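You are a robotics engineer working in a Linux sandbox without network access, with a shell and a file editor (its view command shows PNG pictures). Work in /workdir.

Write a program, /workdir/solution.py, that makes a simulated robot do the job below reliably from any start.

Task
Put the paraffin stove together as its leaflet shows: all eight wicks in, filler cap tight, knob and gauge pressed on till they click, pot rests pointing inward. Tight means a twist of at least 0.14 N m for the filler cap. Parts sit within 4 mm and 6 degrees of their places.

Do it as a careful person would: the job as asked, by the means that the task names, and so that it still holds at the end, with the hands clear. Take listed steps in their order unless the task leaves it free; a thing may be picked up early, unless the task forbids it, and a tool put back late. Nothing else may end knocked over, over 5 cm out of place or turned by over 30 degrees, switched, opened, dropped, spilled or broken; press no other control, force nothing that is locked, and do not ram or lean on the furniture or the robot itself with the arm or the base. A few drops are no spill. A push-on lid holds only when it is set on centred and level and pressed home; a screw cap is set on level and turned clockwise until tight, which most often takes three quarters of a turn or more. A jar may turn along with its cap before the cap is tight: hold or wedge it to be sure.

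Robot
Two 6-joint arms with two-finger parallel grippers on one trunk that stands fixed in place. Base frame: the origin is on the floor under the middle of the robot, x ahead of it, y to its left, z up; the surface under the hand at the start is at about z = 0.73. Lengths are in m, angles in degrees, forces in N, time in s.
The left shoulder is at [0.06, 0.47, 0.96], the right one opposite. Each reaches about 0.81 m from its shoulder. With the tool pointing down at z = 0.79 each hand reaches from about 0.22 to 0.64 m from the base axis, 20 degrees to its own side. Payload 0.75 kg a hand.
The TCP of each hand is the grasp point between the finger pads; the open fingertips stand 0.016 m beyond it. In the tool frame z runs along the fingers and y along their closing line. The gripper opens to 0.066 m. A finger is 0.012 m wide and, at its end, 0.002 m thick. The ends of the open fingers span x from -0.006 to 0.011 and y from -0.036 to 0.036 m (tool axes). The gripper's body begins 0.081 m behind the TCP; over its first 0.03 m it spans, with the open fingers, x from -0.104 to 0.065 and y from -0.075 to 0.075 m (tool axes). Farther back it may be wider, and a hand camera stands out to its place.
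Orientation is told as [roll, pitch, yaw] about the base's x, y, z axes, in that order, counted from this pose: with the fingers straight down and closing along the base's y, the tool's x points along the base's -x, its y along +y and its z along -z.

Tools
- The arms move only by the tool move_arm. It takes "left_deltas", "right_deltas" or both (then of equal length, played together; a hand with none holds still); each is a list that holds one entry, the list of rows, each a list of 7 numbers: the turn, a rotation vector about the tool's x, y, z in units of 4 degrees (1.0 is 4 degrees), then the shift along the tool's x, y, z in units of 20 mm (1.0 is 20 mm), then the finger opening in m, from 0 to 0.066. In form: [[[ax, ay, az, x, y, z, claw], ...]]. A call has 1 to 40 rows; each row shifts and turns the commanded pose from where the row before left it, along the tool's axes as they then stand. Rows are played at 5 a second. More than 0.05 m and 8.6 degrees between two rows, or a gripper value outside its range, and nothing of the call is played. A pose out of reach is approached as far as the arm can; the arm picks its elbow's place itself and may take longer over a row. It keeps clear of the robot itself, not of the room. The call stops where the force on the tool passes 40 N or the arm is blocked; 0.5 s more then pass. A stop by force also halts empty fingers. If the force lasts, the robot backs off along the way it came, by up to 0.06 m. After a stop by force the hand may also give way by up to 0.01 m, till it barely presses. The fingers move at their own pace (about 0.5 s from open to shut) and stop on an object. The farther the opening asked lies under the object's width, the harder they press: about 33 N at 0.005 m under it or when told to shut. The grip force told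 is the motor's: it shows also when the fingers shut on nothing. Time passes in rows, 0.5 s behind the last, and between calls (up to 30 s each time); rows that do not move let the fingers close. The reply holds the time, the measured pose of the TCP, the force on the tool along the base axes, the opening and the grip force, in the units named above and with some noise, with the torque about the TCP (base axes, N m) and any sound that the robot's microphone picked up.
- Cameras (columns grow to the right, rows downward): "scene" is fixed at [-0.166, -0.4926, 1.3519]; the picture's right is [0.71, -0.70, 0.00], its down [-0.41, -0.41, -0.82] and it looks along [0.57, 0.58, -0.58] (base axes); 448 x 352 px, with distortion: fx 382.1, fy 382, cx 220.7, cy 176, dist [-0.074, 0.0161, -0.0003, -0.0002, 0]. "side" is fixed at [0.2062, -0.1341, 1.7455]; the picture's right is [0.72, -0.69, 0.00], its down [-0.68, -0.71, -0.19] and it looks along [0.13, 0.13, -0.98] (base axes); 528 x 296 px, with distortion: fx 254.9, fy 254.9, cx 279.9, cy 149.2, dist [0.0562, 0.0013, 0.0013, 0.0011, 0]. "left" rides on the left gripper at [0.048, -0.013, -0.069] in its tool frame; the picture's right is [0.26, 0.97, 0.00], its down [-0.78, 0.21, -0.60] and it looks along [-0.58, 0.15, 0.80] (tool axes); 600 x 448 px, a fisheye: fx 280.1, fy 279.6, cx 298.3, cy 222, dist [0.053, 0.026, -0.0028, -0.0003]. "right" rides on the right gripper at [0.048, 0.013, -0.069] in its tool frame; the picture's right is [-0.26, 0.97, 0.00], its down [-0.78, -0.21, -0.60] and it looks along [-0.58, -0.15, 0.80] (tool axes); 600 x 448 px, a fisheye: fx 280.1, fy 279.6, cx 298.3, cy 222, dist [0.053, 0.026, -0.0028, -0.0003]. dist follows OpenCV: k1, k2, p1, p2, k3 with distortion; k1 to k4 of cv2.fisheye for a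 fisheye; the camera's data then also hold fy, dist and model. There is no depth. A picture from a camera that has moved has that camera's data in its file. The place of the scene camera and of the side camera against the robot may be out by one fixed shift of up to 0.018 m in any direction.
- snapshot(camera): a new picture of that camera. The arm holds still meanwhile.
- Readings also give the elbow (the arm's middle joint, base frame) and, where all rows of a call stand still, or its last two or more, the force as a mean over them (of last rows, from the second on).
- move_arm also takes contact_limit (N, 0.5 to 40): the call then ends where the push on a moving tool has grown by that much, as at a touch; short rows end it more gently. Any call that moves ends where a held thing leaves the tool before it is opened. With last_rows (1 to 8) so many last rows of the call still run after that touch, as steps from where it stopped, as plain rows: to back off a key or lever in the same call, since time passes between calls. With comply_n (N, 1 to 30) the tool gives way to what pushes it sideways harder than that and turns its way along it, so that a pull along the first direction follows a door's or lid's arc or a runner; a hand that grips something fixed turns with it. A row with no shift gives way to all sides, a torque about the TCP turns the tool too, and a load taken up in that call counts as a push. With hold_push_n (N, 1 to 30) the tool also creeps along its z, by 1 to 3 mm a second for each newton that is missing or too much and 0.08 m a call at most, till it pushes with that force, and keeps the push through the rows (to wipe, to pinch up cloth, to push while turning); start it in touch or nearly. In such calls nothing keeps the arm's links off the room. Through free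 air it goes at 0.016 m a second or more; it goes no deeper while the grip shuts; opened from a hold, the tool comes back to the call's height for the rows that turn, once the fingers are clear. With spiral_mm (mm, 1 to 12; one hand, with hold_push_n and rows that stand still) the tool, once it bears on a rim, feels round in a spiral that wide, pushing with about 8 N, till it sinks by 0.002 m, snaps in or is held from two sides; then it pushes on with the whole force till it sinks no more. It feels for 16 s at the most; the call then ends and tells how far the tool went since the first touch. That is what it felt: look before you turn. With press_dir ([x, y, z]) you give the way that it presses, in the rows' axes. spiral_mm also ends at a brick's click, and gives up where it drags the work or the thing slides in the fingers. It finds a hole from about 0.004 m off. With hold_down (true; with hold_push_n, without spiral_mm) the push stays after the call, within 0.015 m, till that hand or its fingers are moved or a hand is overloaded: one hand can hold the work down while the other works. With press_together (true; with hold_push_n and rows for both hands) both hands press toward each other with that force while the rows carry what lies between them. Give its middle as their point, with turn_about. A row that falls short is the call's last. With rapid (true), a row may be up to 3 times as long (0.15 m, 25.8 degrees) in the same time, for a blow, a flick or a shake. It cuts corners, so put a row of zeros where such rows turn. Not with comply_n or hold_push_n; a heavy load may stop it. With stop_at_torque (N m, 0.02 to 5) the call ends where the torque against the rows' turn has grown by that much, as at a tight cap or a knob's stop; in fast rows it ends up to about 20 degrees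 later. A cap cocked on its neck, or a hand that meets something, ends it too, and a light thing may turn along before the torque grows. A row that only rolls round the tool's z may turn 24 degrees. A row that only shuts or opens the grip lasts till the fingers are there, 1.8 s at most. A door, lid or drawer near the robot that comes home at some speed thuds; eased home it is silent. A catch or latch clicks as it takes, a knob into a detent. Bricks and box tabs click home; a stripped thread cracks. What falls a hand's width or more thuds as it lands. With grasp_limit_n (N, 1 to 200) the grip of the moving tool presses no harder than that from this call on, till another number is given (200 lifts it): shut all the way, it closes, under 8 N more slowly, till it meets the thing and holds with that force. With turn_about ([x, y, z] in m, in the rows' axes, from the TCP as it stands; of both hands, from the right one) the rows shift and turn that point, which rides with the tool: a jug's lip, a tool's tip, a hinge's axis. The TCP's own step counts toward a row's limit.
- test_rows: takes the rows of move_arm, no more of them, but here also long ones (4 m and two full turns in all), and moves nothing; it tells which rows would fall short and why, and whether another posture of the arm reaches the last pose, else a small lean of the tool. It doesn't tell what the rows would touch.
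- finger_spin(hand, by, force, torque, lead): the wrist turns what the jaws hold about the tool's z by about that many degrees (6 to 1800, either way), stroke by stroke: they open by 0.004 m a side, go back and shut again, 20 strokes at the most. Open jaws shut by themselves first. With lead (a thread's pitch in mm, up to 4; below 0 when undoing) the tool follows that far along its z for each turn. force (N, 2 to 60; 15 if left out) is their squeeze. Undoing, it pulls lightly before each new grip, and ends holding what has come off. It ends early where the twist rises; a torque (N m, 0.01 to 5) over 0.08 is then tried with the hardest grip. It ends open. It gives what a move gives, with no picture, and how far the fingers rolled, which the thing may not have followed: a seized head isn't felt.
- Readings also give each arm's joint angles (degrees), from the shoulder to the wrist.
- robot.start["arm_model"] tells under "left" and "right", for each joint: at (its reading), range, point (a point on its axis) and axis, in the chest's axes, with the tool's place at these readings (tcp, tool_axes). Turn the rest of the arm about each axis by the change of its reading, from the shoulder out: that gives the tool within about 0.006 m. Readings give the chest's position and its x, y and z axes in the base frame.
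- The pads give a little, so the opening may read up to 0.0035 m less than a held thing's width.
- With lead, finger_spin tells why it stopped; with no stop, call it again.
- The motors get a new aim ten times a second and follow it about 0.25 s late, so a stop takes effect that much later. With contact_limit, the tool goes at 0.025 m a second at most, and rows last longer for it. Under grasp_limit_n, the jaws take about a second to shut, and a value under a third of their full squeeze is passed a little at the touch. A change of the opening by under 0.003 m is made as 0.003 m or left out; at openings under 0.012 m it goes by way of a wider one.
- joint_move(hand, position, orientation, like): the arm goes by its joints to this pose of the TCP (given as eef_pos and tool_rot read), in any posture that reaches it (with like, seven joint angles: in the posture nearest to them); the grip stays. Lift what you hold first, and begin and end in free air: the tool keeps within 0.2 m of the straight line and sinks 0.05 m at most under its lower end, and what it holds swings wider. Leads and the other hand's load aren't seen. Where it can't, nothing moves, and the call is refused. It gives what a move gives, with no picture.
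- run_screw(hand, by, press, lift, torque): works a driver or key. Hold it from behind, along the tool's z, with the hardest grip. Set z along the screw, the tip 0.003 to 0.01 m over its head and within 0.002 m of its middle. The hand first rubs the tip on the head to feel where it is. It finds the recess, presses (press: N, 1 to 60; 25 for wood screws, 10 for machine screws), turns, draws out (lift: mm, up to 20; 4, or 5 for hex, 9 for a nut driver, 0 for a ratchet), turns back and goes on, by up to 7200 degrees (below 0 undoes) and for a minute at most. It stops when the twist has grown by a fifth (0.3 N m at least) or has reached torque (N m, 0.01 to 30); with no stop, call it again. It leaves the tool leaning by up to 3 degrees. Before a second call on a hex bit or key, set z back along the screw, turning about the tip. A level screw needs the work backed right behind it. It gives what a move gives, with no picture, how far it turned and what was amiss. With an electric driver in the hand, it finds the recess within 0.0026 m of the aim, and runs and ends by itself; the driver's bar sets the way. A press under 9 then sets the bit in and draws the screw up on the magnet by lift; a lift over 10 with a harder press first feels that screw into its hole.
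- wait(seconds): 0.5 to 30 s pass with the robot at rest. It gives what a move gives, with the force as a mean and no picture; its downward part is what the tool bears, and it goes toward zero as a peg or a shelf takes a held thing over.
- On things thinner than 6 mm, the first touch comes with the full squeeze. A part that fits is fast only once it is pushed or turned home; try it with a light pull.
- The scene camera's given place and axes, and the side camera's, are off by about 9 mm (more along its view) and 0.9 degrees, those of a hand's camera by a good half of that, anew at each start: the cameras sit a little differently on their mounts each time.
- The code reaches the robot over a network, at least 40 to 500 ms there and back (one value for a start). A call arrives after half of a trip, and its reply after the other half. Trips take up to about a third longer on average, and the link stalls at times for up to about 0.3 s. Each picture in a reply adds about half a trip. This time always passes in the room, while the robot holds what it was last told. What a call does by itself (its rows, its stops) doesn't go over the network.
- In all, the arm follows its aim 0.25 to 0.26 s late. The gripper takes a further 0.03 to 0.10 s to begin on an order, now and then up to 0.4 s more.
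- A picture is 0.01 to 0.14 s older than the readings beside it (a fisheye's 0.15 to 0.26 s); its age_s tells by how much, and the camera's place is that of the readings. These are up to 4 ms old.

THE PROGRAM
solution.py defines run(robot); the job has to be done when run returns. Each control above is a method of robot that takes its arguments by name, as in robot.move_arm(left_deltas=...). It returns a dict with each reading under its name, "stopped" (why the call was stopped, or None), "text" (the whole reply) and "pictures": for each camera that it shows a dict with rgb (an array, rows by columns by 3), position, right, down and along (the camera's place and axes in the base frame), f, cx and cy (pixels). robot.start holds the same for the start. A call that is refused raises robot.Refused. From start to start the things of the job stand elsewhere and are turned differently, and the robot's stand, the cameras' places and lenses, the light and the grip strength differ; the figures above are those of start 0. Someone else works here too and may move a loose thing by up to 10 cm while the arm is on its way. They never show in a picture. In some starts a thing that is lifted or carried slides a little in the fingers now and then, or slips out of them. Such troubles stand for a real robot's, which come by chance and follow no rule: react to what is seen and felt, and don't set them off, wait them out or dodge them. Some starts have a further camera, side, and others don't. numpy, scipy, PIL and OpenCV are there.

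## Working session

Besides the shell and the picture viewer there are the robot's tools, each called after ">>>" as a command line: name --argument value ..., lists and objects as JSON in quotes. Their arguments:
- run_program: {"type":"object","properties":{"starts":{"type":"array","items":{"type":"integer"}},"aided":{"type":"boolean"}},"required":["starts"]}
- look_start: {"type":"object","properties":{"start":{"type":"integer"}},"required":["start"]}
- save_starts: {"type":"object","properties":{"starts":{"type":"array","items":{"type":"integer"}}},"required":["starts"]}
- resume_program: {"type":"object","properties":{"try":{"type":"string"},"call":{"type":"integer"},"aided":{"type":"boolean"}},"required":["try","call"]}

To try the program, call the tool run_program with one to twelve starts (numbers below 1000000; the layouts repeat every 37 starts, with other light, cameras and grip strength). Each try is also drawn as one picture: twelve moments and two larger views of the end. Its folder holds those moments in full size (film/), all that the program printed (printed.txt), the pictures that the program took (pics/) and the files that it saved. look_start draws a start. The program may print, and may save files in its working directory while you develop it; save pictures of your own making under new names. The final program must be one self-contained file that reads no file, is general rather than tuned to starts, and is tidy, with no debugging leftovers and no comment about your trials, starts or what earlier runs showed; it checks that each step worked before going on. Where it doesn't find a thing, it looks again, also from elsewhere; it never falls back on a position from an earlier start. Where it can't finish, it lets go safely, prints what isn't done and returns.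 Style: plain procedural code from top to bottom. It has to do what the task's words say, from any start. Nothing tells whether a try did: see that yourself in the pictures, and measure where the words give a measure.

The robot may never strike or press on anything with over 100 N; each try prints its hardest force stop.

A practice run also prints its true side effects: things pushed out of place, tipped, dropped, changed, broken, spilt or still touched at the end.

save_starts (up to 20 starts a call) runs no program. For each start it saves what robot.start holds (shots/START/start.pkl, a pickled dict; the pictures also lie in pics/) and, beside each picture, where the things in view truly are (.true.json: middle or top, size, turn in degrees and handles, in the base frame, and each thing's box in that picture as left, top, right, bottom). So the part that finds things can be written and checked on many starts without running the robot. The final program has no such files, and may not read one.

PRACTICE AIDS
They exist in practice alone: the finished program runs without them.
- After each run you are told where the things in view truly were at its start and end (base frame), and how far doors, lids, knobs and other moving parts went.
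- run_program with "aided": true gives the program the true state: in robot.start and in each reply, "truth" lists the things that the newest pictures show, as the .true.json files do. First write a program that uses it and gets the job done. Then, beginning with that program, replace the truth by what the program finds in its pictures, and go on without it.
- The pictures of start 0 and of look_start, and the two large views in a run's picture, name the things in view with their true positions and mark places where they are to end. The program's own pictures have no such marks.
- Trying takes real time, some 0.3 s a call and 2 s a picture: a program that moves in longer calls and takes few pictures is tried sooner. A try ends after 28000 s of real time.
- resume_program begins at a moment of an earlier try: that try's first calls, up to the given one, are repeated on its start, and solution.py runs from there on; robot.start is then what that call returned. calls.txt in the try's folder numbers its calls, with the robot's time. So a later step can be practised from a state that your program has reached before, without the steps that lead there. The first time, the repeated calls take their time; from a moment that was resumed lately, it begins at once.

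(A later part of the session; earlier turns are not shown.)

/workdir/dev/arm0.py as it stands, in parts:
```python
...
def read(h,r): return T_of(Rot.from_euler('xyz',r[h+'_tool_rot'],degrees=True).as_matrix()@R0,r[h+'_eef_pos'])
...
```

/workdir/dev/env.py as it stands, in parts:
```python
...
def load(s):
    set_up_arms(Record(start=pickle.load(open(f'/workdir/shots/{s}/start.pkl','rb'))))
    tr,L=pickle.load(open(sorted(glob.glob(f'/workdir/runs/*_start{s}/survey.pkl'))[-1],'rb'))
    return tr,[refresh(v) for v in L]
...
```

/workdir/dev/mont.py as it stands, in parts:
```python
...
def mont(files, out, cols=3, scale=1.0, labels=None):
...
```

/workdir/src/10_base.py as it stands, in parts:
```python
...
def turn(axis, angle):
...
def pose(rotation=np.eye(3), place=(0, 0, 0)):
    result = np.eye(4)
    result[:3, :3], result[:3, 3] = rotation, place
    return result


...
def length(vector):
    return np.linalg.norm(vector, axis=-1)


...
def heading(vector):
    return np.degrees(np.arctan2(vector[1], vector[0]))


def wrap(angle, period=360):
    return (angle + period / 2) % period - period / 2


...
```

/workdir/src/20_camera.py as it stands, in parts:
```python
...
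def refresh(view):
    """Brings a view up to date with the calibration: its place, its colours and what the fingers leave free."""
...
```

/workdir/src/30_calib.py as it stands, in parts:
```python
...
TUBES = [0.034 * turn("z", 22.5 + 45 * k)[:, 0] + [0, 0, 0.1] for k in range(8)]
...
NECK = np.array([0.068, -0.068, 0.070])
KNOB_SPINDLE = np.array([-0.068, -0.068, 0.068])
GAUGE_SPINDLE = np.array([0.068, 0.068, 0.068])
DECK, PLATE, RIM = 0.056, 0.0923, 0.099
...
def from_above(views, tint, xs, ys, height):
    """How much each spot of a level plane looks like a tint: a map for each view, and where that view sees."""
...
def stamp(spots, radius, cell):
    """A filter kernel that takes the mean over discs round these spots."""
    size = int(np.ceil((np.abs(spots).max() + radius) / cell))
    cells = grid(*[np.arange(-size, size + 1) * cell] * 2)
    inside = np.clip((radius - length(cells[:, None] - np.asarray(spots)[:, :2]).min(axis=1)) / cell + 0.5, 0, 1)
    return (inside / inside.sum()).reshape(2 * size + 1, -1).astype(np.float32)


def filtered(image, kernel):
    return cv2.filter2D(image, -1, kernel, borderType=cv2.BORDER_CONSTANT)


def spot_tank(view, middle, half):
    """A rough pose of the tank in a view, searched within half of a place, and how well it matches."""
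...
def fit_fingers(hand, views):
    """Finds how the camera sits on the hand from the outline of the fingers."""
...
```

```bash
cd /workdir && cat src/20_camera.py && cat src/30_calib.py
```

```text
# ---------------------------------------------------------------- pictures

# Colours as lightness, log(red / green) and log(green / blue), against the burner plate's grey.
TINTS = {"brass": ((0.0, 0.28, 0.95), (2.0, 0.22, 0.42)), "green": ((-0.8, -0.65, 0.2), (1.0, 0.32, 0.25)),
         "red": ((-0.3, 1.05, 0.0), (1.0, 0.42, 0.3)), "white": ((0.35, 0.0, 0.03), (0.5, 0.09, 0.11)),
         "black": ((-1.25, 0.0, 0.0), (0.55, 0.16, 0.18)), "grey": ((-0.6, 0.03, 0.03), (0.55, 0.1, 0.11))}
# Which way the colour changes on crossing an edge into the thing; "any" takes every change.
STEPS = {"any": (0, 0, 0), "dark": (-1, 0, 0), "light": (1, 0, 0), "brass": (0, 0.4, 0.9), "red": (0, 1, 0),
         "plain": (0, -0.4, -0.9), "unred": (0, -1, 0)}

# A finger's corners in mm: across, out from its pad, and along the tool.
FINGER = np.array([[-2.3, 0, 16], [8.5, 0, 16], [8.5, 2.2, 16], [-2.3, 2.2, 16], [16.7, 4, -25], [16.7, 20, -25],
                   [-16, 4, -25], [-16, 20, -25], [-26, 7, -54], [-26, 24, -54], [19, 6, -40], [19, 25, -40]])
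KNUCKLE = np.array([[x, out, z] for out in (6, 27) for x, z in ((18, -38), (26, -49), (27, -58), (19, -64), (-18, -62))])
FINGER_LINES = [((-1.56, 0, 14), (-24.25, 6.33, -48), (-1, 0, 0), 24, 7),
                ((8.88, 2.65, 14), (16.66, 19.82, -25), (0, 1, 0.4), 20, -99),
                ((0, -0.18, 15.42), (7, -0.22, 15.38), (0, 0, 1), 4, 15),
                ((5, 6.27, -56.28), (14, 6.25, -56.28), (0, 0, 1), 6, 38),
                ((7.8, 4.76, -30), (10.07, 5.96, -42), (-1, 0, 0), 6, 38)]


def on_finger(points, width, side):
    return (np.asarray(points) / 1000 + [0, width / 2, 0]) * [1, side, 1]


def project(view, points):
    """Pixels of points given in the camera's frame."""
    radius = length(points[..., :2]) + 1e-12
    angle = np.arctan2(radius, points[..., 2])
    scale = angle * np.polyval([*view.dist[::-1], 1], angle ** 2) / radius
    return view.centre + view.focal * points[..., :2] * scale[..., None]


def pixels_of(view, points):
    return project(view, apply(inverse(view.camera), points))


def sample(image, pixels):
    """The image's values at pixels of any array shape; zero outside of it."""
    flat = pixels.reshape(-1, 2).astype(np.float32)
    rows = np.resize(flat, (len(flat) // 1000 + 1, 1000, 2))
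    values = cv2.remap(image, rows[..., 0], rows[..., 1], cv2.INTER_LINEAR)
    return values.reshape(-1, *image.shape[2:])[:len(flat)].reshape(pixels.shape[:-1] + image.shape[2:])


def outline_of(view, points):
    """The filled outline of a convex body whose corners are given in the tool's frame."""
    between = points[:, None, None] + np.linspace(0, 0.5, 5)[:, None] * (points[None, :, None] - points[:, None, None])
    pixels = project(view, apply(inverse(arms[view.hand].mount), between.reshape(-1, 3)))
    mask = np.zeros(view.rgb.shape[:2], np.uint8)
    return cv2.fillConvexPoly(mask, cv2.convexHull(pixels.round().astype(np.int32)), 1)


def refresh(view):
    """Brings a view up to date with the calibration: its place, its colours and what the fingers leave free."""
    arm = arms[view.hand]
    view.tool = true_tool(view.hand, view.joints)
    view.camera = view.tool @ arm.mount
    rgb = np.log(view.rgb.astype(np.float32) / arm.grey.astype(np.float32) + 0.07)
    view.colour = np.dstack([rgb.mean(axis=2), rgb[..., 0] - rgb[..., 1], rgb[..., 1] - rgb[..., 2]])
    rows, columns = np.indices(view.rgb.shape[:2])
    hidden = np.hypot(columns - view.centre[0], rows - view.centre[1]) > 326
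    hidden[[0, -1]] = hidden[:, [0, -1]] = True
    for side in (-1, 1):
        for corners in (FINGER, KNUCKLE):
            hidden |= outline_of(view, on_finger(corners, view.width, side)) > 0
    view.free = 1 - cv2.dilate(hidden.astype(np.float32), np.ones((5, 5)))
    return view


def as_view(hand, picture):
    arm = arms[hand]
    return refresh(Record(hand=hand, rgb=picture["rgb"], joints=arm.joints, width=arm.width, dist=picture["dist"],
                          focal=np.array([picture["f"], picture["fy"]]), centre=np.array([picture["cx"], picture["cy"]])))


def snap(hand):
    return as_view(hand, world.robot.snapshot(camera=hand)["pictures"][hand])


def likeness(colour, tint):
    """From 0 to 1, how much each pixel looks like a tint."""
    middle, spread = TINTS[tint]
    return 1 / (1 + (((colour - np.float32(middle)) / np.float32(spread)) ** 2).sum(axis=-1) ** 2)


# ---------------------------------------------------------------- fitting outlines to pictures
# An outline has a row for each point on an edge: place, direction along, direction outward, colour step.

def arc(middle, radius, step, count, first=0.0, last=360.0, outward=1):
    angles = np.radians(first + (last - first) * (np.arange(count) + 0.5) / count)
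    out = np.stack([np.cos(angles), np.sin(angles), 0 * angles], axis=1)
    return np.hstack([middle + radius * out, out @ turn("z", 90).T, outward * out, np.tile(STEPS[step], (count, 1))])


def line(start, end, outward, step, count):
    start, end = np.asarray(start, float), np.asarray(end, float)
    places = start + np.outer((np.arange(count) + 0.5) / count, end - start)
    return np.hstack([places, np.tile([*unit(end - start), *outward, *STEPS[step]], (count, 1))])


def edge_strengths(view, to_camera, outline, reach):
    """For each point: its pixel, its normal, and how strong an edge there is at offsets along that normal."""
    pixels, along, out = (project(view, apply(to_camera, outline[:, :3] + 1e-4 * step))
                          for step in (0, outline[:, 3:6], outline[:, 6:9]))
    along = unit(along - pixels)
    normals = along[:, ::-1] * [1, -1]
    normals *= np.sign(((out - pixels) * normals).sum(axis=1))[:, None]
    offsets = np.arange(-reach - 2, reach + 2.01, 0.25)
    spots = pixels[:, None] + offsets[:, None] * normals[:, None]
    profile = sum(sample(view.colour, spots + k * along[:, None]) for k in (-1, 0, 1)) / 3
    slope = -4 * ndimage.gaussian_filter1d(profile, 2.5, axis=1, order=1)
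    steps = outline[:, None, 9:]
    strength = np.where(steps.any(axis=2), (slope * steps).sum(axis=2), length(slope))
    seen = ndimage.minimum_filter1d(sample(view.free, spots), 9, axis=1) > 0.5
    return pixels, normals, offsets[8:-8], (strength * seen)[:, 8:-8], seen[:, len(offsets) // 2]


def edge_misses(view, to_camera, outline, reach):
    """How far, in pixels, each visible point lies from the strongest edge near it, and how that changes with its pose."""
    pixels, normals, offsets, strength, seen = edge_strengths(view, to_camera, outline, reach)
    best = np.clip((strength * (1 - 0.4 * (offsets / reach) ** 2)).argmax(axis=1), 1, len(offsets) - 2)
    before, peak, after = (strength[np.arange(len(best)), best + k] for k in (-1, 0, 1))
    found = (peak > 0.025) & (peak > 0.97 * np.maximum(before, after))
    misses = offsets[best] + np.clip(0.125 * (before - after) / np.minimum(before - 2 * peak + after, -1e-9), -0.3, 0.3)
    nudges = np.diag([0.01] * 3 + [1e-5] * 3)
    slopes = [((project(view, apply(to_camera @ from_vector(nudge), outline[:, :3])) - pixels) * normals).sum(axis=1)
              / nudge.sum() for nudge in nudges]
    return misses[found], np.array(slopes).T[found], np.count_nonzero(seen | found)


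def fit_outline(views, outline_from, guess, spread, reaches=(6, 5, 4, 3, 2, 1.5), start=None):
    """The pose near the guess at which a thing's outline lies on the edges in these views.

    spread gives the doubt about the guess: three turns and three shifts along the thing's own axes.
    Returns the pose, the share of the visible points that lie on an edge, their number and what they tell.
    """
    frame, prior = guess if start is None else start, np.diag(1 / np.square(spread))
    for reach in reaches:
        found = []
        for view in views:
            to_camera = inverse(view.camera) @ frame
            found.append(edge_misses(view, to_camera, outline_from(inverse(to_camera)[:3, 3], view), reach))
        misses, slopes = (np.concatenate([each[k] for each in found]) for k in (0, 1))
        gone, change = to_vector(inverse(guess) @ frame), np.zeros(6)
        for width in (1.0, 0.5, 0.3, 0.2, 0.2, 0.2):
            weights = 4 / (1 + ((misses - slopes @ change) / (width * reach)) ** 2)
            told = slopes.T @ (slopes * weights[:, None])
            change = np.linalg.solve(told + prior, slopes.T @ (weights * misses) - prior @ gone)
        frame = frame @ from_vector(change)
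    count = np.count_nonzero(np.abs(misses - slopes @ change) < 0.7)
    return Record(pose=frame, share=count / max(sum(each[2] for each in found), 1), count=count, told=told)


def best_of(views, outline_from, frames):
    """Of several poses, the one whose outline lies on the strongest edges."""
    totals = np.zeros(len(frames))
    for view in views:
        outline = outline_from(apply(inverse(frames[len(frames) // 2]), view.camera[:3, 3]), view)
        to_cameras = inverse(view.camera) @ np.array(frames)
        pixels, out = (project(view, np.einsum("fij,pj->fpi", to_cameras[:, :3, :3], outline[:, :3] + 1e-4 * step)
                               + to_cameras[:, None, :3, 3]) for step in (0, outline[:, 6:9]))
        soft, across = cv2.GaussianBlur(view.colour, (0, 0), 1.2), 2.5 * unit(out - pixels)
        change = sample(soft, pixels - across) - sample(soft, pixels + across)
        steps = outline[:, 9:]
        strength = np.where(steps.any(axis=1), (change * steps).sum(axis=2), length(change))
        totals += (np.clip(strength, 0, 0.6) * sample(view.free, pixels)).sum(axis=1)
    return frames[totals.argmax()]


def grid(*axes):
    return np.stack(np.meshgrid(*axes, indexing="ij"), axis=-1).reshape(-1, len(axes))


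# ---------------------------------------------------------------- the tank
# Its frame has the origin on the table under its middle.

TUBES = [0.034 * turn("z", 22.5 + 45 * k)[:, 0] + [0, 0, 0.1] for k in range(8)]
SOCKETS = [0.084 * turn("z", 90 * k)[:, 0] + [0, 0, 0.095] for k in range(4)]
NECK = np.array([0.068, -0.068, 0.070])
KNOB_SPINDLE = np.array([-0.068, -0.068, 0.068])
GAUGE_SPINDLE = np.array([0.068, 0.068, 0.068])
DECK, PLATE, RIM = 0.056, 0.0923, 0.099


def at_height(point, height):
    return np.array([point[0], point[1], height])


def behind(points, eye, radius, bottom, top, middle=(0, 0)):
    """Which points an upright cylinder hides from the eye."""
    levels = np.linspace(bottom, top, 12)[:, None]
    shares = (levels - points[:, 2]) / (eye[2] - points[:, 2])
    crossings = points[:, :2] + shares[..., None] * (eye[:2] - points[:, :2])
    return ((length(crossings - middle) < radius) & (shares > 0.005) & (shares < 1)).any(axis=0)


def tank_outline(eye, view):
    """The edges of the tank, and of the parts on it so far, that show from a place in its frame."""
    facing = heading(eye)
    hidden = np.degrees(np.arccos(min(1, 0.066 / length(eye[:2])))) + 6
    edges = [arc([0, 0, RIM], 0.0646, "any", 60, facing + hidden, facing + 360 - hidden)]
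    for tube in TUBES:
        facing = heading(eye - tube)
        edges += [arc(tube, 0.00645, "brass", 8, facing + 90, facing + 270),
                  arc(at_height(tube, PLATE), 0.00645, "brass", 8, facing - 78, facing + 78)]
    edges += [arc(at_height(KNOB_SPINDLE, DECK), 0.0173, "red", 24), arc(at_height(GAUGE_SPINDLE, DECK), 0.0175, "red", 24)]
    if "cap" not in world.done:
        edges.append(arc(NECK, 0.0087, "plain", 20))
    for socket in SOCKETS:
        for k in range(4):
            out, along = turn("z", 90 * k).T[:2]
            half, step = (0.0085, "any") if out @ (eye - socket) < 0 else (0.006, "dark")
            edges.append(line(socket + half * out - 0.006 * along, socket + half * out + 0.006 * along, out, step, 4))
    outline = np.concatenate(edges)
    return outline[~behind(outline[:, :3], eye, 0.063, 0.088, RIM) | (outline[:, 2] > 0.09)]


def from_above(views, tint, xs, ys, height):
    """How much each spot of a level plane looks like a tint: a map for each view, and where that view sees."""
    spots = grid(xs, ys, [height]).reshape(len(xs), len(ys), 3)
    maps, seen = [], []
    for view in views:
        pixels = pixels_of(view, spots)
        seen.append(sample(view.free, pixels) * (apply(inverse(view.camera), spots)[..., 2] > 0.02))
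        maps.append(sample(likeness(view.colour, tint), pixels) * seen[-1])
    return np.array(maps), np.array(seen)


def stamp(spots, radius, cell):
    """A filter kernel that takes the mean over discs round these spots."""
    size = int(np.ceil((np.abs(spots).max() + radius) / cell))
    cells = grid(*[np.arange(-size, size + 1) * cell] * 2)
    inside = np.clip((radius - length(cells[:, None] - np.asarray(spots)[:, :2]).min(axis=1)) / cell + 0.5, 0, 1)
    return (inside / inside.sum()).reshape(2 * size + 1, -1).astype(np.float32)


def filtered(image, kernel):
    return cv2.filter2D(image, -1, kernel, borderType=cv2.BORDER_CONSTANT)


def spot_tank(view, middle, half):
    """A rough pose of the tank in a view, searched within half of a place, and how well it matches."""
    cell = 0.002
    xs, ys = (np.arange(m - half - 0.11, m + half + 0.11, cell) for m in middle[:2])
    brass, green, red, white = (from_above([view], tint, xs, ys, TABLE + height)[0][0] for tint, height in
                                (("brass", 0.097), ("green", DECK), ("red", DECK), ("white", DECK)))
    best = (-1, None)
    for yaw in range(0, 360, 5):
        axes = turn("z", yaw)[:2]
        if yaw < 45:
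            ring = np.array(TUBES) @ axes.T
            tubes = filtered(brass, stamp(ring, 0.007, cell)) - filtered(brass, stamp(ring @ turn("z", 22.5)[:2, :2], 0.004, cell))
            world.rings = [tubes] if yaw == 0 else world.rings + [tubes]
        discs = [axes @ KNOB_SPINDLE], [axes @ GAUGE_SPINDLE], [axes @ [-0.068, 0.068, 0]]
        corners = sum(filtered(image, stamp(disc, 0.016, cell)) for image, disc in zip((red, white - green, green), discs))
        match = world.rings[yaw % 45 // 5] * (1 + corners)
        row, column = np.unravel_index(match.argmax(), match.shape)
        if match[row, column] > best[0]:
            best = match[row, column], pose(turn("z", yaw), [xs[row], ys[column], TABLE])
    return best


# ---------------------------------------------------------------- calibration

def finger_outline(eye, view):
    edges = []
    for side in (-1, 1):
        for start, end, outward, count, least in FINGER_LINES:
            if 1000 * (view.width / 2 - side * eye[1]) > least:
                edges.append(line(*on_finger([start, end], view.width, side), np.multiply(outward, [1, side, 1]), "dark", count))
    return np.concatenate(edges)


def fit_fingers(hand, views):
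    """Finds how the camera sits on the hand from the outline of the fingers."""
    arm = arms[hand]
    for view in views:
        view.camera, view.free = arm.mount, np.ones_like(view.free)
    steps = np.arange(-0.014, 0.0141, 0.002)
    start = best_of(views, finger_outline, [pose(place=shift) for shift in grid(steps, steps, steps)])
    fit = fit_outline(views, finger_outline, np.eye(4), [0.8] * 3 + [0.007] * 3, (10, 8, 6, 4, 3, 2, 1.5), start)
    arm.mount = inverse(fit.pose) @ arm.mount
    return fit
```

```bash
cd /workdir && cat dev/env.py dev/collect.py dev/lay.py dev/mont.py dev/plot.py; cat solution.py
```

```text
import glob,pickle,sys,time
sys.path.insert(0,'/workdir/dev')
for _f in sorted(glob.glob('/workdir/src/*.py')): exec(compile(open(_f).read(),_f,'exec'))
from mont import mont
np.set_printoptions(precision=2,suppress=True,linewidth=200)
def load(s):
    set_up_arms(Record(start=pickle.load(open(f'/workdir/shots/{s}/start.pkl','rb'))))
    tr,L=pickle.load(open(sorted(glob.glob(f'/workdir/runs/*_start{s}/survey.pkl'))[-1],'rb'))
    return tr,[refresh(v) for v in L]
def draw(view,frame,outline_from,scale=2,crop=None,col=(0,0,255)):
    im=cv2.resize(view.rgb[...,::-1],None,fx=scale,fy=scale,interpolation=cv2.INTER_CUBIC)
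    U=pixels_of(view,apply(frame,outline_from(apply(inverse(frame),view.camera[:3,3]),view)[:,:3]))
    for u in U: cv2.circle(im,tuple(((u+0.5)*scale-0.5).round().astype(int).tolist()),1,col,-1)
    if crop:
        c=((U.min(0)+U.max(0))/2*scale).astype(int); x0=np.clip(c[0]-crop//2,0,im.shape[1]-crop); y0=np.clip(c[1]-crop//2,0,im.shape[0]-crop); im=im[y0:y0+crop,x0:x0+crop].copy()
    return im
import sys,pickle
exec(open('/workdir/src/10_base.py').read()+open('/workdir/src/20_camera.py').read())
def home(h): return pose(DOWN,[0.24,-SIDE[h]*0.40,1.08])
def view_pose(h,c,dist,roll,side,lean0):
    az=heading(c-SHOULDER[h])
    for lean in range(lean0,60,3):
        R=turn('z',az+side)@turn('y',-lean)@turn('z',-side)@DOWN@turn('z',roll)
        cam=c-dist*R@[-0.17,0,0.985]; T=pose(R,cam-R@arms[h].mount[:3,3]); q=joints_for(h,T)
        if q is not None and q[2]>25 and T[2,3]>0.95 and T[0,3]<0.56: return q
def run(robot):
    set_up_arms(robot); log=[]
    def shot(h,tag):
        r=robot.snapshot(camera=h); v=as_view(h,r['pictures'][h]); v.tag=tag; v.truth=r['truth']; v.pic={k:x for k,x in r['pictures'][h].items() if k!='rgb'}; log.append(v)
    T=[t for t in robot.start['truth'] if t['name']=='stove tank'][0]; c=np.array(T['centre'])*[1,1,0]+[0,0,0.83]
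    follow('right',[joints_for('right',home('right'))])
    for h in HANDS:
        s=-SIDE[h]
        follow(h,[joints_for(h,pose(leaning(0,50),[0.42,s*0.25,1.08]))]); shot(h,'fing')
        set_grip(h,0.04); shot(h,'fing'); set_grip(h,OPEN)
        for x,y,lean in ((0.50,0.32,25),(0.42,0.30,10),(0.28,0.32,0),(0.28,0.04,0),(0.40,0.04,12),(0.47,0.07,28)):
            q=joints_for(h,pose(leaning(0,lean),[x,s*y,1.02]))
            if q is None: print('no',h,x,y); continue
            follow(h,[q]); shot(h,'survey')
        for roll,side,lean in ((-120,0,6),(-50,60,20),(0,0,30),(50,-60,20),(120,0,6)):
            q=next((q for q in (view_pose(h,c,d,roll,side*k,lean) for k in (1,0.6,0.2) for d in (0.24,0.28,0.33,0.38)) if q is not None),None)
            if q is None: print('no view',h,roll); continue
            follow(h,[q]); shot(h,'tank')
        follow(h,[joints_for(h,home(h))])
    pickle.dump((robot.start['truth'],log),open('survey.pkl','wb'))
import json,numpy as np,glob
LAY={}
for s in range(37):
    best=[]
    for f in glob.glob(f'/workdir/shots/{s}/pics/*.true.json'):
        t=json.load(open(f))['things']
        if len(t)>len(best): best=t
    g=lambda n:[t for t in best if t['name']==n]
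    R=g('pot rest'); a=np.radians(R[0]['yaw']+180); b=np.array([np.cos(a),np.sin(a)]); P=[np.array(r['centre'][:2])-0.0225*b for r in R]; P.append(2*P[2]-P[1])
    LAY[s]=dict(tank=np.array(g('stove tank')[0]['centre'][:2]),yaw=g('stove tank')[0]['yaw'],rests=np.array(P),bar=np.degrees(a),wicks=np.array([w['centre'][:2] for w in g('stove wick')]),
      **{k:np.array(g(n)[0]['centre'][:2]) for k,n in (('inner','inner sleeve'),('outer','outer sleeve'),('shield','heat shield'),('spreader','flame spreader'))})
if __name__=='__main__':
  L=np.array([.06,.47]); Rr=np.array([.06,-.47]); n=lambda p,s:np.linalg.norm(p-s,axis=-1)
  for s,l in LAY.items():
    p=l['rests'][3]; b=np.array([np.cos(np.radians(l['bar'])),np.sin(np.radians(l['bar']))]); c=np.array([b[1],-b[0]])
    print(s,'tank',l['tank'],'%4d'%l['yaw'],'rest4',p.round(2),'bar %3d'%l['bar'],'dR %.2f..%.2f dL %.2f'%(n(l['rests'][0],Rr),n(p,Rr),n(p,L)),'S60 %.2f F60 %.2f'%(n(p+0.04*b-0.173*b,Rr),n(p-0.173*c,Rr)),'| wick dR %.2f dL %.2f'%(n(l['wicks'],Rr).max(),n(l['wicks'],L).max()),'| shield %.2f'%n(l['shield'],L),'others %.2f'%max(n(l[k],L) for k in ('inner','outer','spreader')))
import sys, cv2, numpy as np
def mont(files, out, cols=3, scale=1.0, labels=None):
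    ims=[]
    for i,f in enumerate(files):
        im=cv2.imread(f) if isinstance(f,str) else f
        im=cv2.resize(im,None,fx=scale,fy=scale,interpolation=cv2.INTER_CUBIC if scale>1 else cv2.INTER_AREA)
        lab = labels[i] if labels else (f[-28:] if isinstance(f,str) else str(i))
        cv2.putText(im,lab,(3,14),cv2.FONT_HERSHEY_SIMPLEX,0.45,(0,255,255),1,cv2.LINE_AA)
        ims.append(im)
    h=max(i.shape[0] for i in ims); w=max(i.shape[1] for i in ims)
    rows=(len(ims)+cols-1)//cols
    M=np.zeros((rows*h,cols*w,3),np.uint8)
    for i,im in enumerate(ims):
        M[(i//cols)*h:(i//cols)*h+im.shape[0],(i%cols)*w:(i%cols)*w+im.shape[1]]=im
    cv2.imwrite(out,M)
if __name__=='__main__':
    mont(sys.argv[4:],sys.argv[1],int(sys.argv[2]),float(sys.argv[3]))
import numpy as np, cv2
COL=[(200,60,0),(0,0,220),(0,150,0),(180,0,180),(0,140,200),(90,90,90),(200,200,0),(0,0,0)]
def plot(series,title='',size=(320,300),line=False):
    im=np.full((size[1],size[0],3),255,np.uint8)
    X=np.concatenate([np.ravel(s[0]) for s in series]); Y=np.concatenate([np.ravel(s[1]) for s in series])
    x0,x1,y0,y1=X.min(),X.max()+1e-9,Y.min(),Y.max()+1e-9
    f=lambda x,y:(int(35+(x-x0)/(x1-x0)*(size[0]-45)),int(size[1]-20-(y-y0)/(y1-y0)*(size[1]-45)))
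    def ticks(a,b):
        st=10**np.floor(np.log10((b-a)/2)); st*=2 if (b-a)/st>9 else 1; st*=2.5 if (b-a)/st>9 else 1
        return np.arange(np.ceil(a/st),np.floor(b/st)+1)*st
    for t in ticks(x0,x1): cv2.line(im,f(t,y0),f(t,y1),(225,225,225)); cv2.putText(im,'%g'%round(t,5),(f(t,y0)[0]-8,size[1]-5),0,0.33,(0,0,0))
    for t in ticks(y0,y1): cv2.line(im,f(x0,t),f(x1,t),(225,225,225)); cv2.putText(im,'%g'%round(t,5),(1,f(x0,t)[1]+3),0,0.33,(0,0,0))
    for k,(x,y) in enumerate(series):
        pts=[f(a,b) for a,b in zip(np.ravel(x),np.ravel(y))]
        for p in pts: cv2.circle(im,p,1,COL[k%8],-1)
        if line: cv2.polylines(im,[np.array(pts)],False,COL[k%8],1,cv2.LINE_AA)
    cv2.putText(im,title,(40,14),0,0.45,(0,0,0)); return im
def grid(ims,cols,out='v/a.png'):
    while len(ims)%cols: ims=ims+[ims[0]*0]
    cv2.imwrite(out,np.vstack([np.hstack(ims[i:i+cols]) for i in range(0,len(ims),cols)]))
import sys; sys.path.insert(0,'/workdir/dev')
from collect import run
```

View /workdir/start0/pics/000_scene.png

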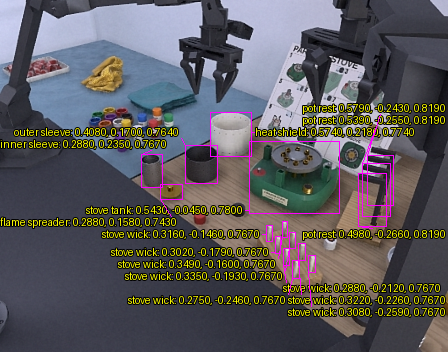

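```bash
cd /workdir && cat > dev/t1.py <<'EOF'
exec(open('/workdir/dev/env.py').read())
tr,L=load(0)
ims=[v.rgb[...,::-1].copy() for v in L if v.tag=='survey']
mont(ims,'v/a.png',3,0.8,[f'{v.hand} {i}' for i,v in enumerate([v for v in L if v.tag=='survey'])])
for t in tr: print(t['name'],t.get('centre'),t.get('size'),t.get('yaw'))
EOF
python dev/t1.py
```

```text
stove tank [0.543, -0.045, 0.78] [0.204, 0.204, 0.1] -81.0
stove wick [0.316, -0.146, 0.767] [0.008, 0.008, 0.062] -22.0
stove wick [0.349, -0.16, 0.767] [0.008, 0.008, 0.062] -22.0
stove wick [0.302, -0.179, 0.767] [0.008, 0.008, 0.062] -22.0
stove wick [0.335, -0.193, 0.767] [0.008, 0.008, 0.062] -22.0
stove wick [0.288, -0.212, 0.767] [0.008, 0.008, 0.062] -22.0
stove wick [0.322, -0.226, 0.767] [0.008, 0.008, 0.062] -22.0
stove wick [0.275, -0.246, 0.767] [0.008, 0.008, 0.062] -22.0
stove wick [0.308, -0.259, 0.767] [0.008, 0.008, 0.062] -22.0
inner sleeve [0.288, 0.235, 0.767] [0.051, 0.051, 0.074] -102.0
outer sleeve [0.408, 0.17, 0.764] [0.089, 0.089, 0.068] 109.0
heat shield [0.574, 0.218, 0.774] [0.121, 0.121, 0.088] -134.0
flame spreader [0.288, 0.158, 0.743] [0.058, 0.058, 0.026] -2.0
pot rest [0.498, -0.266, 0.819] [0.055, 0.01, 0.148] -75.0
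pot rest [0.539, -0.255, 0.819] [0.055, 0.01, 0.148] -75.0
pot rest [0.579, -0.243, 0.819] [0.055, 0.01, 0.148] -75.0
```

View /workdir/v/a.png

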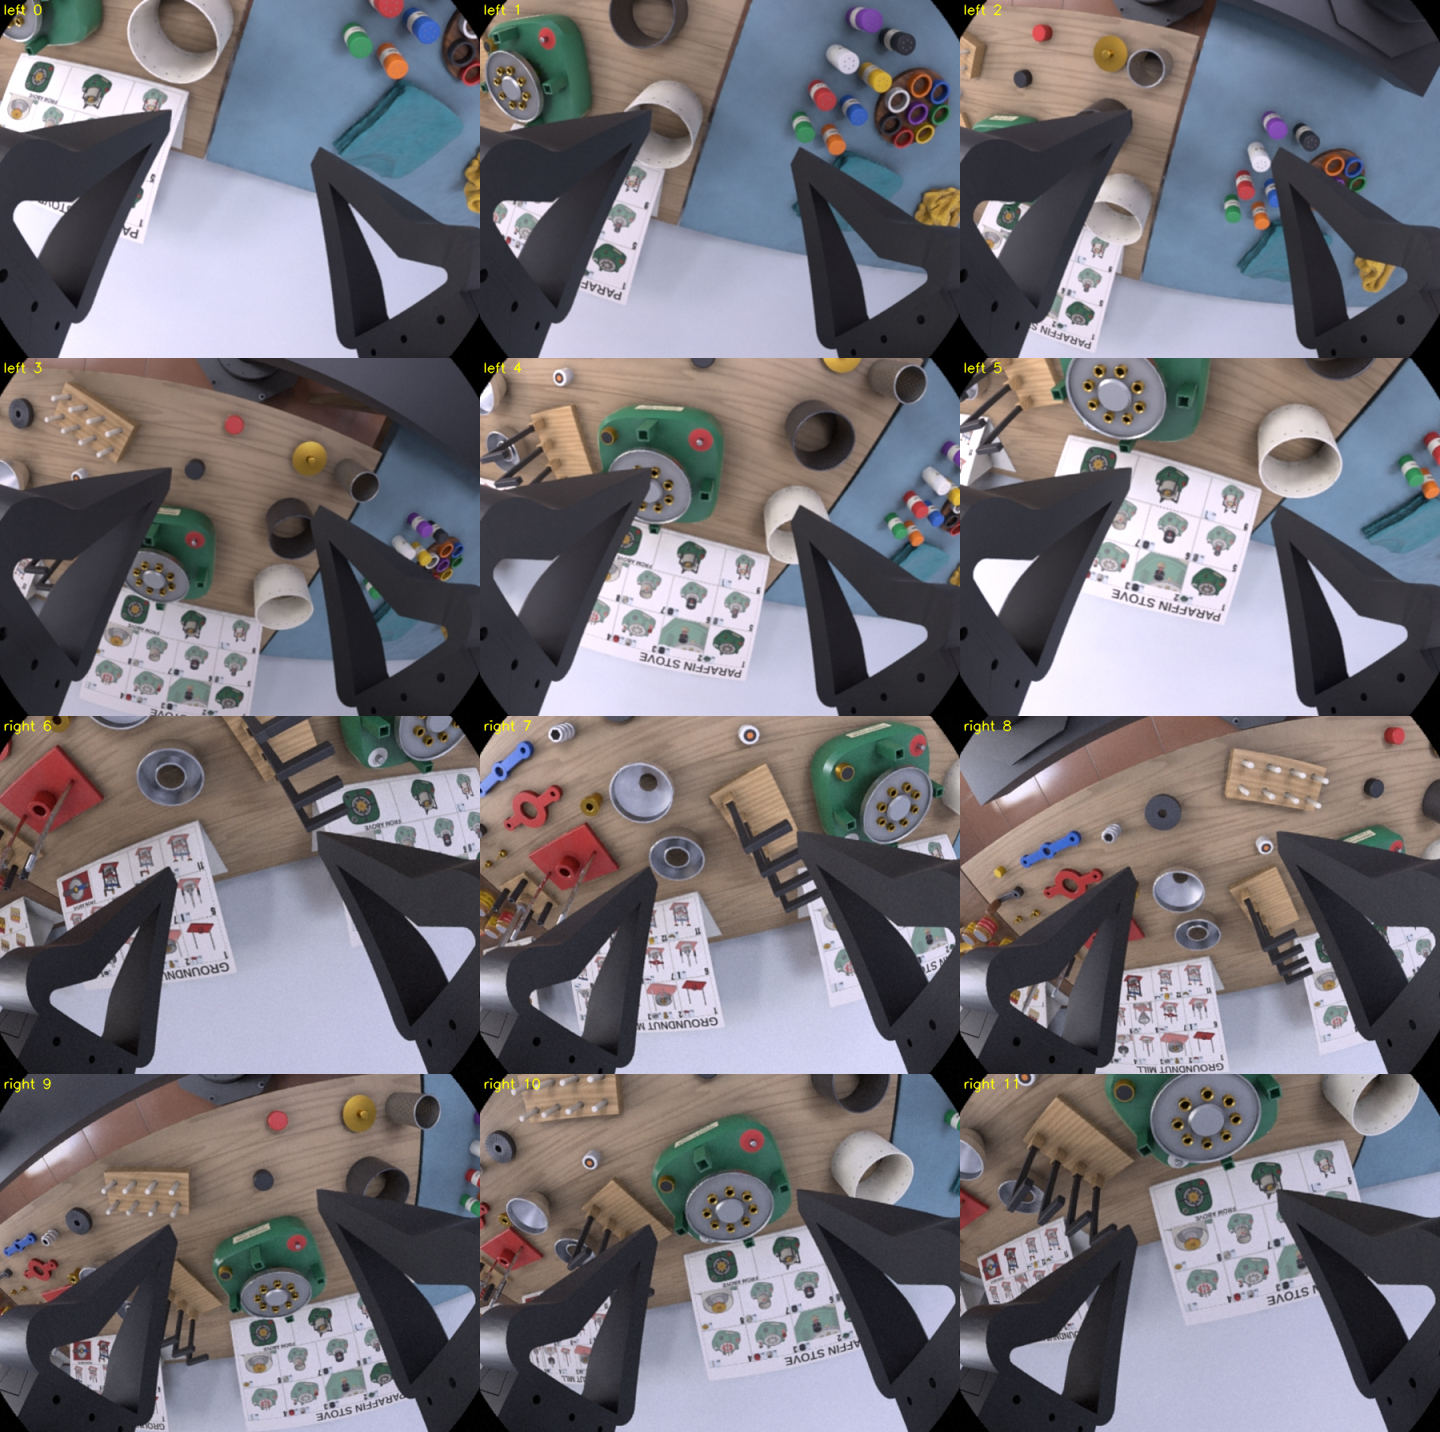

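```bash
cd /workdir && python - <<'EOF'
import re
s=open('src/30_calib.py').read()
a=s.index('def spot_tank'); b=s.index('# ---------------------------------------------------------------- calibration')
new='''def spot_tank(view, middle, half):
    """How well the tank matches in a view, searched within half of a place, and its rough pose."""
    cell = 0.002
    xs, ys = (np.arange(m - half - 0.11, m + half + 0.11, cell) for m in middle[:2])
    brass, green, red, white = (from_above([view], tint, xs, ys, TABLE + height)[0][0] for tint, height in
                                (("brass", 0.097), ("green", DECK), ("red", DECK), ("white", DECK)))
    rings = [np.array(TUBES) @ turn("z", yaw).T for yaw in range(0, 45, 5)]
    tubes = [filtered(brass, stamp(ring, 0.007, cell)) - filtered(brass, stamp(ring @ turn("z", 22.5), 0.004, cell))
             for ring in rings]
    corners = [(filtered(image, stamp(np.zeros((1, 2)), 0.016, cell)), spot) for image, spot in
               ((red, KNOB_SPINDLE), (white - green, GAUGE_SPINDLE), (green, -NECK))]
    best = (-1, None)
    for yaw in range(0, 360, 5):
        discs = sum(np.roll(image, -np.round(turn("z", yaw)[:2] @ spot / cell).astype(int), (0, 1)) for image, spot in corners)
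        match = tubes[yaw % 45 // 5] * (1 + discs)
        row, column = np.unravel_index(match.argmax(), match.shape)
        if match[row, column] > best[0]:
            best = match[row, column], pose(turn("z", yaw), [xs[row], ys[column], TABLE])
    return best


'''
s=s[:a]+new+s[b:]
s=s.replace('steps = np.arange(-0.014, 0.0141, 0.002)','steps = np.arange(-0.018, 0.0181, 0.002)')
open('src/30_calib.py','w').write(s)
s=open('src/20_camera.py').read()
s=s.replace('for out in (6, 27) for x, z in ((18, -38), (26, -49), (27, -58), (19, -64), (-18, -62))','for out in (6, 30) for x, z in ((19, -37), (28, -48), (29, -58), (19, -64), (-18, -62))')
open('src/20_camera.py','w').write(s)
EOF
cat > dev/t1.py <<'EOF'
exec(open('/workdir/dev/env.py').read())
for s in range(0,12):
    tr,L=load(s)
    T=[t for t in tr if t['name']=='stove tank'][0]
    for h in HANDS:
        V=[v for v in L if v.hand==h]
        fv=[v for v in V if v.tag=='fing']
        wall=np.median(fv[0].rgb[fv[0].free>0],axis=0)
        arms[h].grey=wall*0.7
        for v in fv: refresh(v)
        f=fit_fingers(h,fv)
        for v in V: refresh(v)
        out=[]
        t0=time.time()
        for v in V[2:]:
            m,P=spot_tank(v,[0.52,0.05],0.22)
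            out.append('%.2f:%3.0f/%3.0f'%(m,1000*length(P[:2,3]-T['centre'][:2]),abs(wrap(heading(P[:,0])-T['yaw']))))
        print(s,h[0],wall,' '.join(out),'%.1f'%(time.time()-t0))
EOF
python dev/t1.py
```

```text
0 l [202. 201. 226.] 0.14:134/111 0.81: 35/  4 0.30:378/114 0.85: 23/  1 0.43: 16/  1 0.95:  9/ 41 1.04:  6/  1 1.07: 11/  1 0.84:  6/  4 0.62: 15/ 44 0.73:  9/  1 2.2
0 r [177. 178. 201.] 0.21: 25/  1 0.84: 23/136 0.09:226/  9 0.95:  5/  1 1.10:  6/  1 0.78:  9/  1 0.54:  5/  1 0.86:  7/  1 0.87: 10/  1 0.78:  8/  1 0.82:  5/  1 2.2
1 l [243. 238. 251.] 0.74:  9/  5 0.37: 17/ 50 0.31:286/125 0.50: 49/  0 0.62: 34/  5 0.65: 29/  5 0.63: 11/  0 0.46: 36/  5 0.56: 16/  5 0.94: 24/  5 0.55: 12/  5 2.2
1 r [210. 205. 222.] 0.22: 15/  5 0.38: 14/135 0.21:247/ 65 0.57: 11/  0 0.43:  9/  0 0.89:  8/ 45 0.63:  2/  0 0.56: 12/135 0.86:  4/  0 0.89:  6/  0 0.85:  4/  0 2.2
2 l [191. 194. 224.] 0.32: 15/141 0.60: 21/  1 0.17:284/ 76 1.01: 25/  1 1.08: 19/  1 0.64: 14/136 0.78: 11/  1 0.81: 13/  1 0.77: 12/136 0.68: 14/134 0.93: 13/  1 2.1
2 r [210. 203. 225.] 0.18: 68/ 49 0.56: 59/ 51 0.10:355/ 19 0.65: 44/ 11 0.70: 19/ 11 0.62:  1/ 34 0.70:  8/  6 0.80: 19/ 51 0.74:  8/ 11 0.78: 17/146 0.95:  8/  6 2.0
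3 l [213. 212. 238.] 0.19: 91/131 0.70: 10/136 0.32:316/ 59 0.68: 14/  1 0.92:  8/  1 0.43:  9/136 0.81:  4/  1 0.80:  8/  1 0.75:  4/  1 0.67:  1/134 0.91:  2/  1 2.1
3 r [239. 233. 252.] 0.10:212/136 0.51: 59/  4 0.21:227/109 0.61: 10/  4 0.87: 21/  4 0.37: 28/ 49 0.49: 19/  4 0.43: 21/  4 0.53: 26/  4 0.68: 20/  4 0.71: 17/  4 2.1
4 l [227. 218. 244.] 0.16:163/114 1.05: 22/  1 0.43:323/111 1.02: 12/  1 0.93:  8/  1 0.43:  7/  1 0.81:  4/  4 0.96:  9/  1 0.77:  2/  1 0.56: 19/  1 0.58:  5/  1 2.2
4 r [245. 223. 242.] 0.12:214/ 99 0.69:  8/  6 0.21:171/ 39 0.91: 25/  1 0.97: 16/  1 0.33: 12/  1 0.49: 11/  1 0.94:  7/  1 0.90: 14/  1 0.86: 13/  1 0.89:  9/  1 2.1
5 l [195. 201. 241.] 0.48: 12/133 0.65:  7/  2 0.25:395/ 13 1.05: 16/  2 1.22:  8/  2 0.84:  5/133 1.06:  1/  2 0.99:  5/  2 0.93:  1/  2 0.87:  3/  2 1.13:  1/  2 2.2
5 r [233. 232. 254.] 0.19: 85/178 0.85: 34/  8 0.05:259/122 0.59: 45/  3 0.56: 30/  3 0.57: 21/143 0.66: 15/  3 0.67: 10/ 48 0.63: 17/  3 0.64: 18/  3 0.88: 14/  3 2.2
6 l [189. 178. 186.] 0.19: 11/  5 0.82:  8/  0 0.36:246/125 0.63:  7/  0 0.80:  5/  0 0.79:  5/  0 0.80:  3/  0 0.85:  3/  0 0.71:  6/  0 0.88:  5/  0 0.56:  4/  0 2.2
6 r [177. 166. 171.] 0.17:319/175 0.13:298/ 85 0.12:186/ 25 0.37:237/165 0.60:  5/  0 0.22:160/110 0.59:  8/  0 0.49:  6/180 0.84:  4/  0 0.67:  5/ 45 0.84:  5/  0 2.1
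7 l [175. 180. 211.] 0.16:324/162 0.66: 16/ 38 0.30:354/102 0.87: 26/  2 0.90: 16/  2 0.61: 11/  2 0.82:  9/  2 0.94: 16/  2 0.73:  6/ 43 0.71:  9/  2 0.67: 10/  2 2.1
7 r [179. 175. 196.] 0.17:171/ 93 0.83:  1/133 0.04:339/122 0.72: 17/133 0.91: 10/  2 0.63:  9/  2 0.71:  4/  2 0.74:  1/133 1.09:  6/  2 0.73:  8/ 43 0.89:  5/  2 2.1
8 l [182. 187. 221.] 0.23: 17/  5 0.90: 24/ 45 0.26:275/ 95 0.99: 26/  0 0.94: 16/  5 1.01: 13/  0 0.92:  9/  5 0.88: 13/  5 0.92:  3/ 45 0.72: 11/  0 0.65:  8/  5 2.1
8 r [205. 203. 234.] 0.15:264/115 0.47: 27/  5 0.20:132/ 60 0.40: 24/  5 0.64: 14/  5 0.43: 14/  5 0.65:  1/  5 0.62:  3/140 0.95:  4/  5 0.63: 19/ 50 0.83:  3/  5 2.1
9 l [202. 202. 232.] 0.13:140/ 96 0.57: 22/ 51 0.31:283/161 0.52: 25/  6 0.21:111/ 74 0.97:  9/  6 1.07:  5/  1 1.09:  8/  6 0.72:  5/ 46 0.69:  5/141 0.92:  5/  1 2.1
9 r [211. 201. 219.] 0.67:  5/139 0.69: 13/131 0.32:262/156 0.51: 53/  1 0.60: 37/  1 0.45: 31/ 46 0.56:  9/  1 0.68: 22/131 0.84:  9/  4 0.44: 23/  1 0.73: 11/  1 2.1
10 l [189. 195. 223.] 0.87:  9/ 43 0.59: 14/  2 0.25:285/143 0.88: 23/  2 1.15: 17/  2 1.19: 14/  2 0.88: 11/  2 1.27: 15/  2 1.12: 14/ 43 0.97:  8/  2 0.84: 13/  2 2.1
10 r [206. 213. 245.] 0.07: 68/ 18 0.65: 19/138 0.08:298/ 62 0.51: 17/  3 0.41: 12/  3 0.73: 14/  3 0.75:  3/  3 0.64:  5/138 1.07:  5/  3 0.76:  8/ 48 1.04:  2/  3 2.1
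11 l [190. 194. 221.] 0.50: 27/ 41 0.81: 20/ 41 0.30:345/129 0.92: 17/  4 1.14:  9/  4 1.24:  4/  4 0.82:  3/  4 1.19:  4/  4 0.95:  2/ 41 0.96:  8/  4 0.67:  4/  4 2.1
11 r [197. 188. 204.] 0.16:201/111 0.75: 30/136 0.22: 36/131 0.66: 13/136 0.79:  9/  1 0.74:  7/ 46 0.71:  4/  1 0.72: 21/136 0.98:  6/  1 0.84:  6/ 46 0.94:  4/  1 2.1
```

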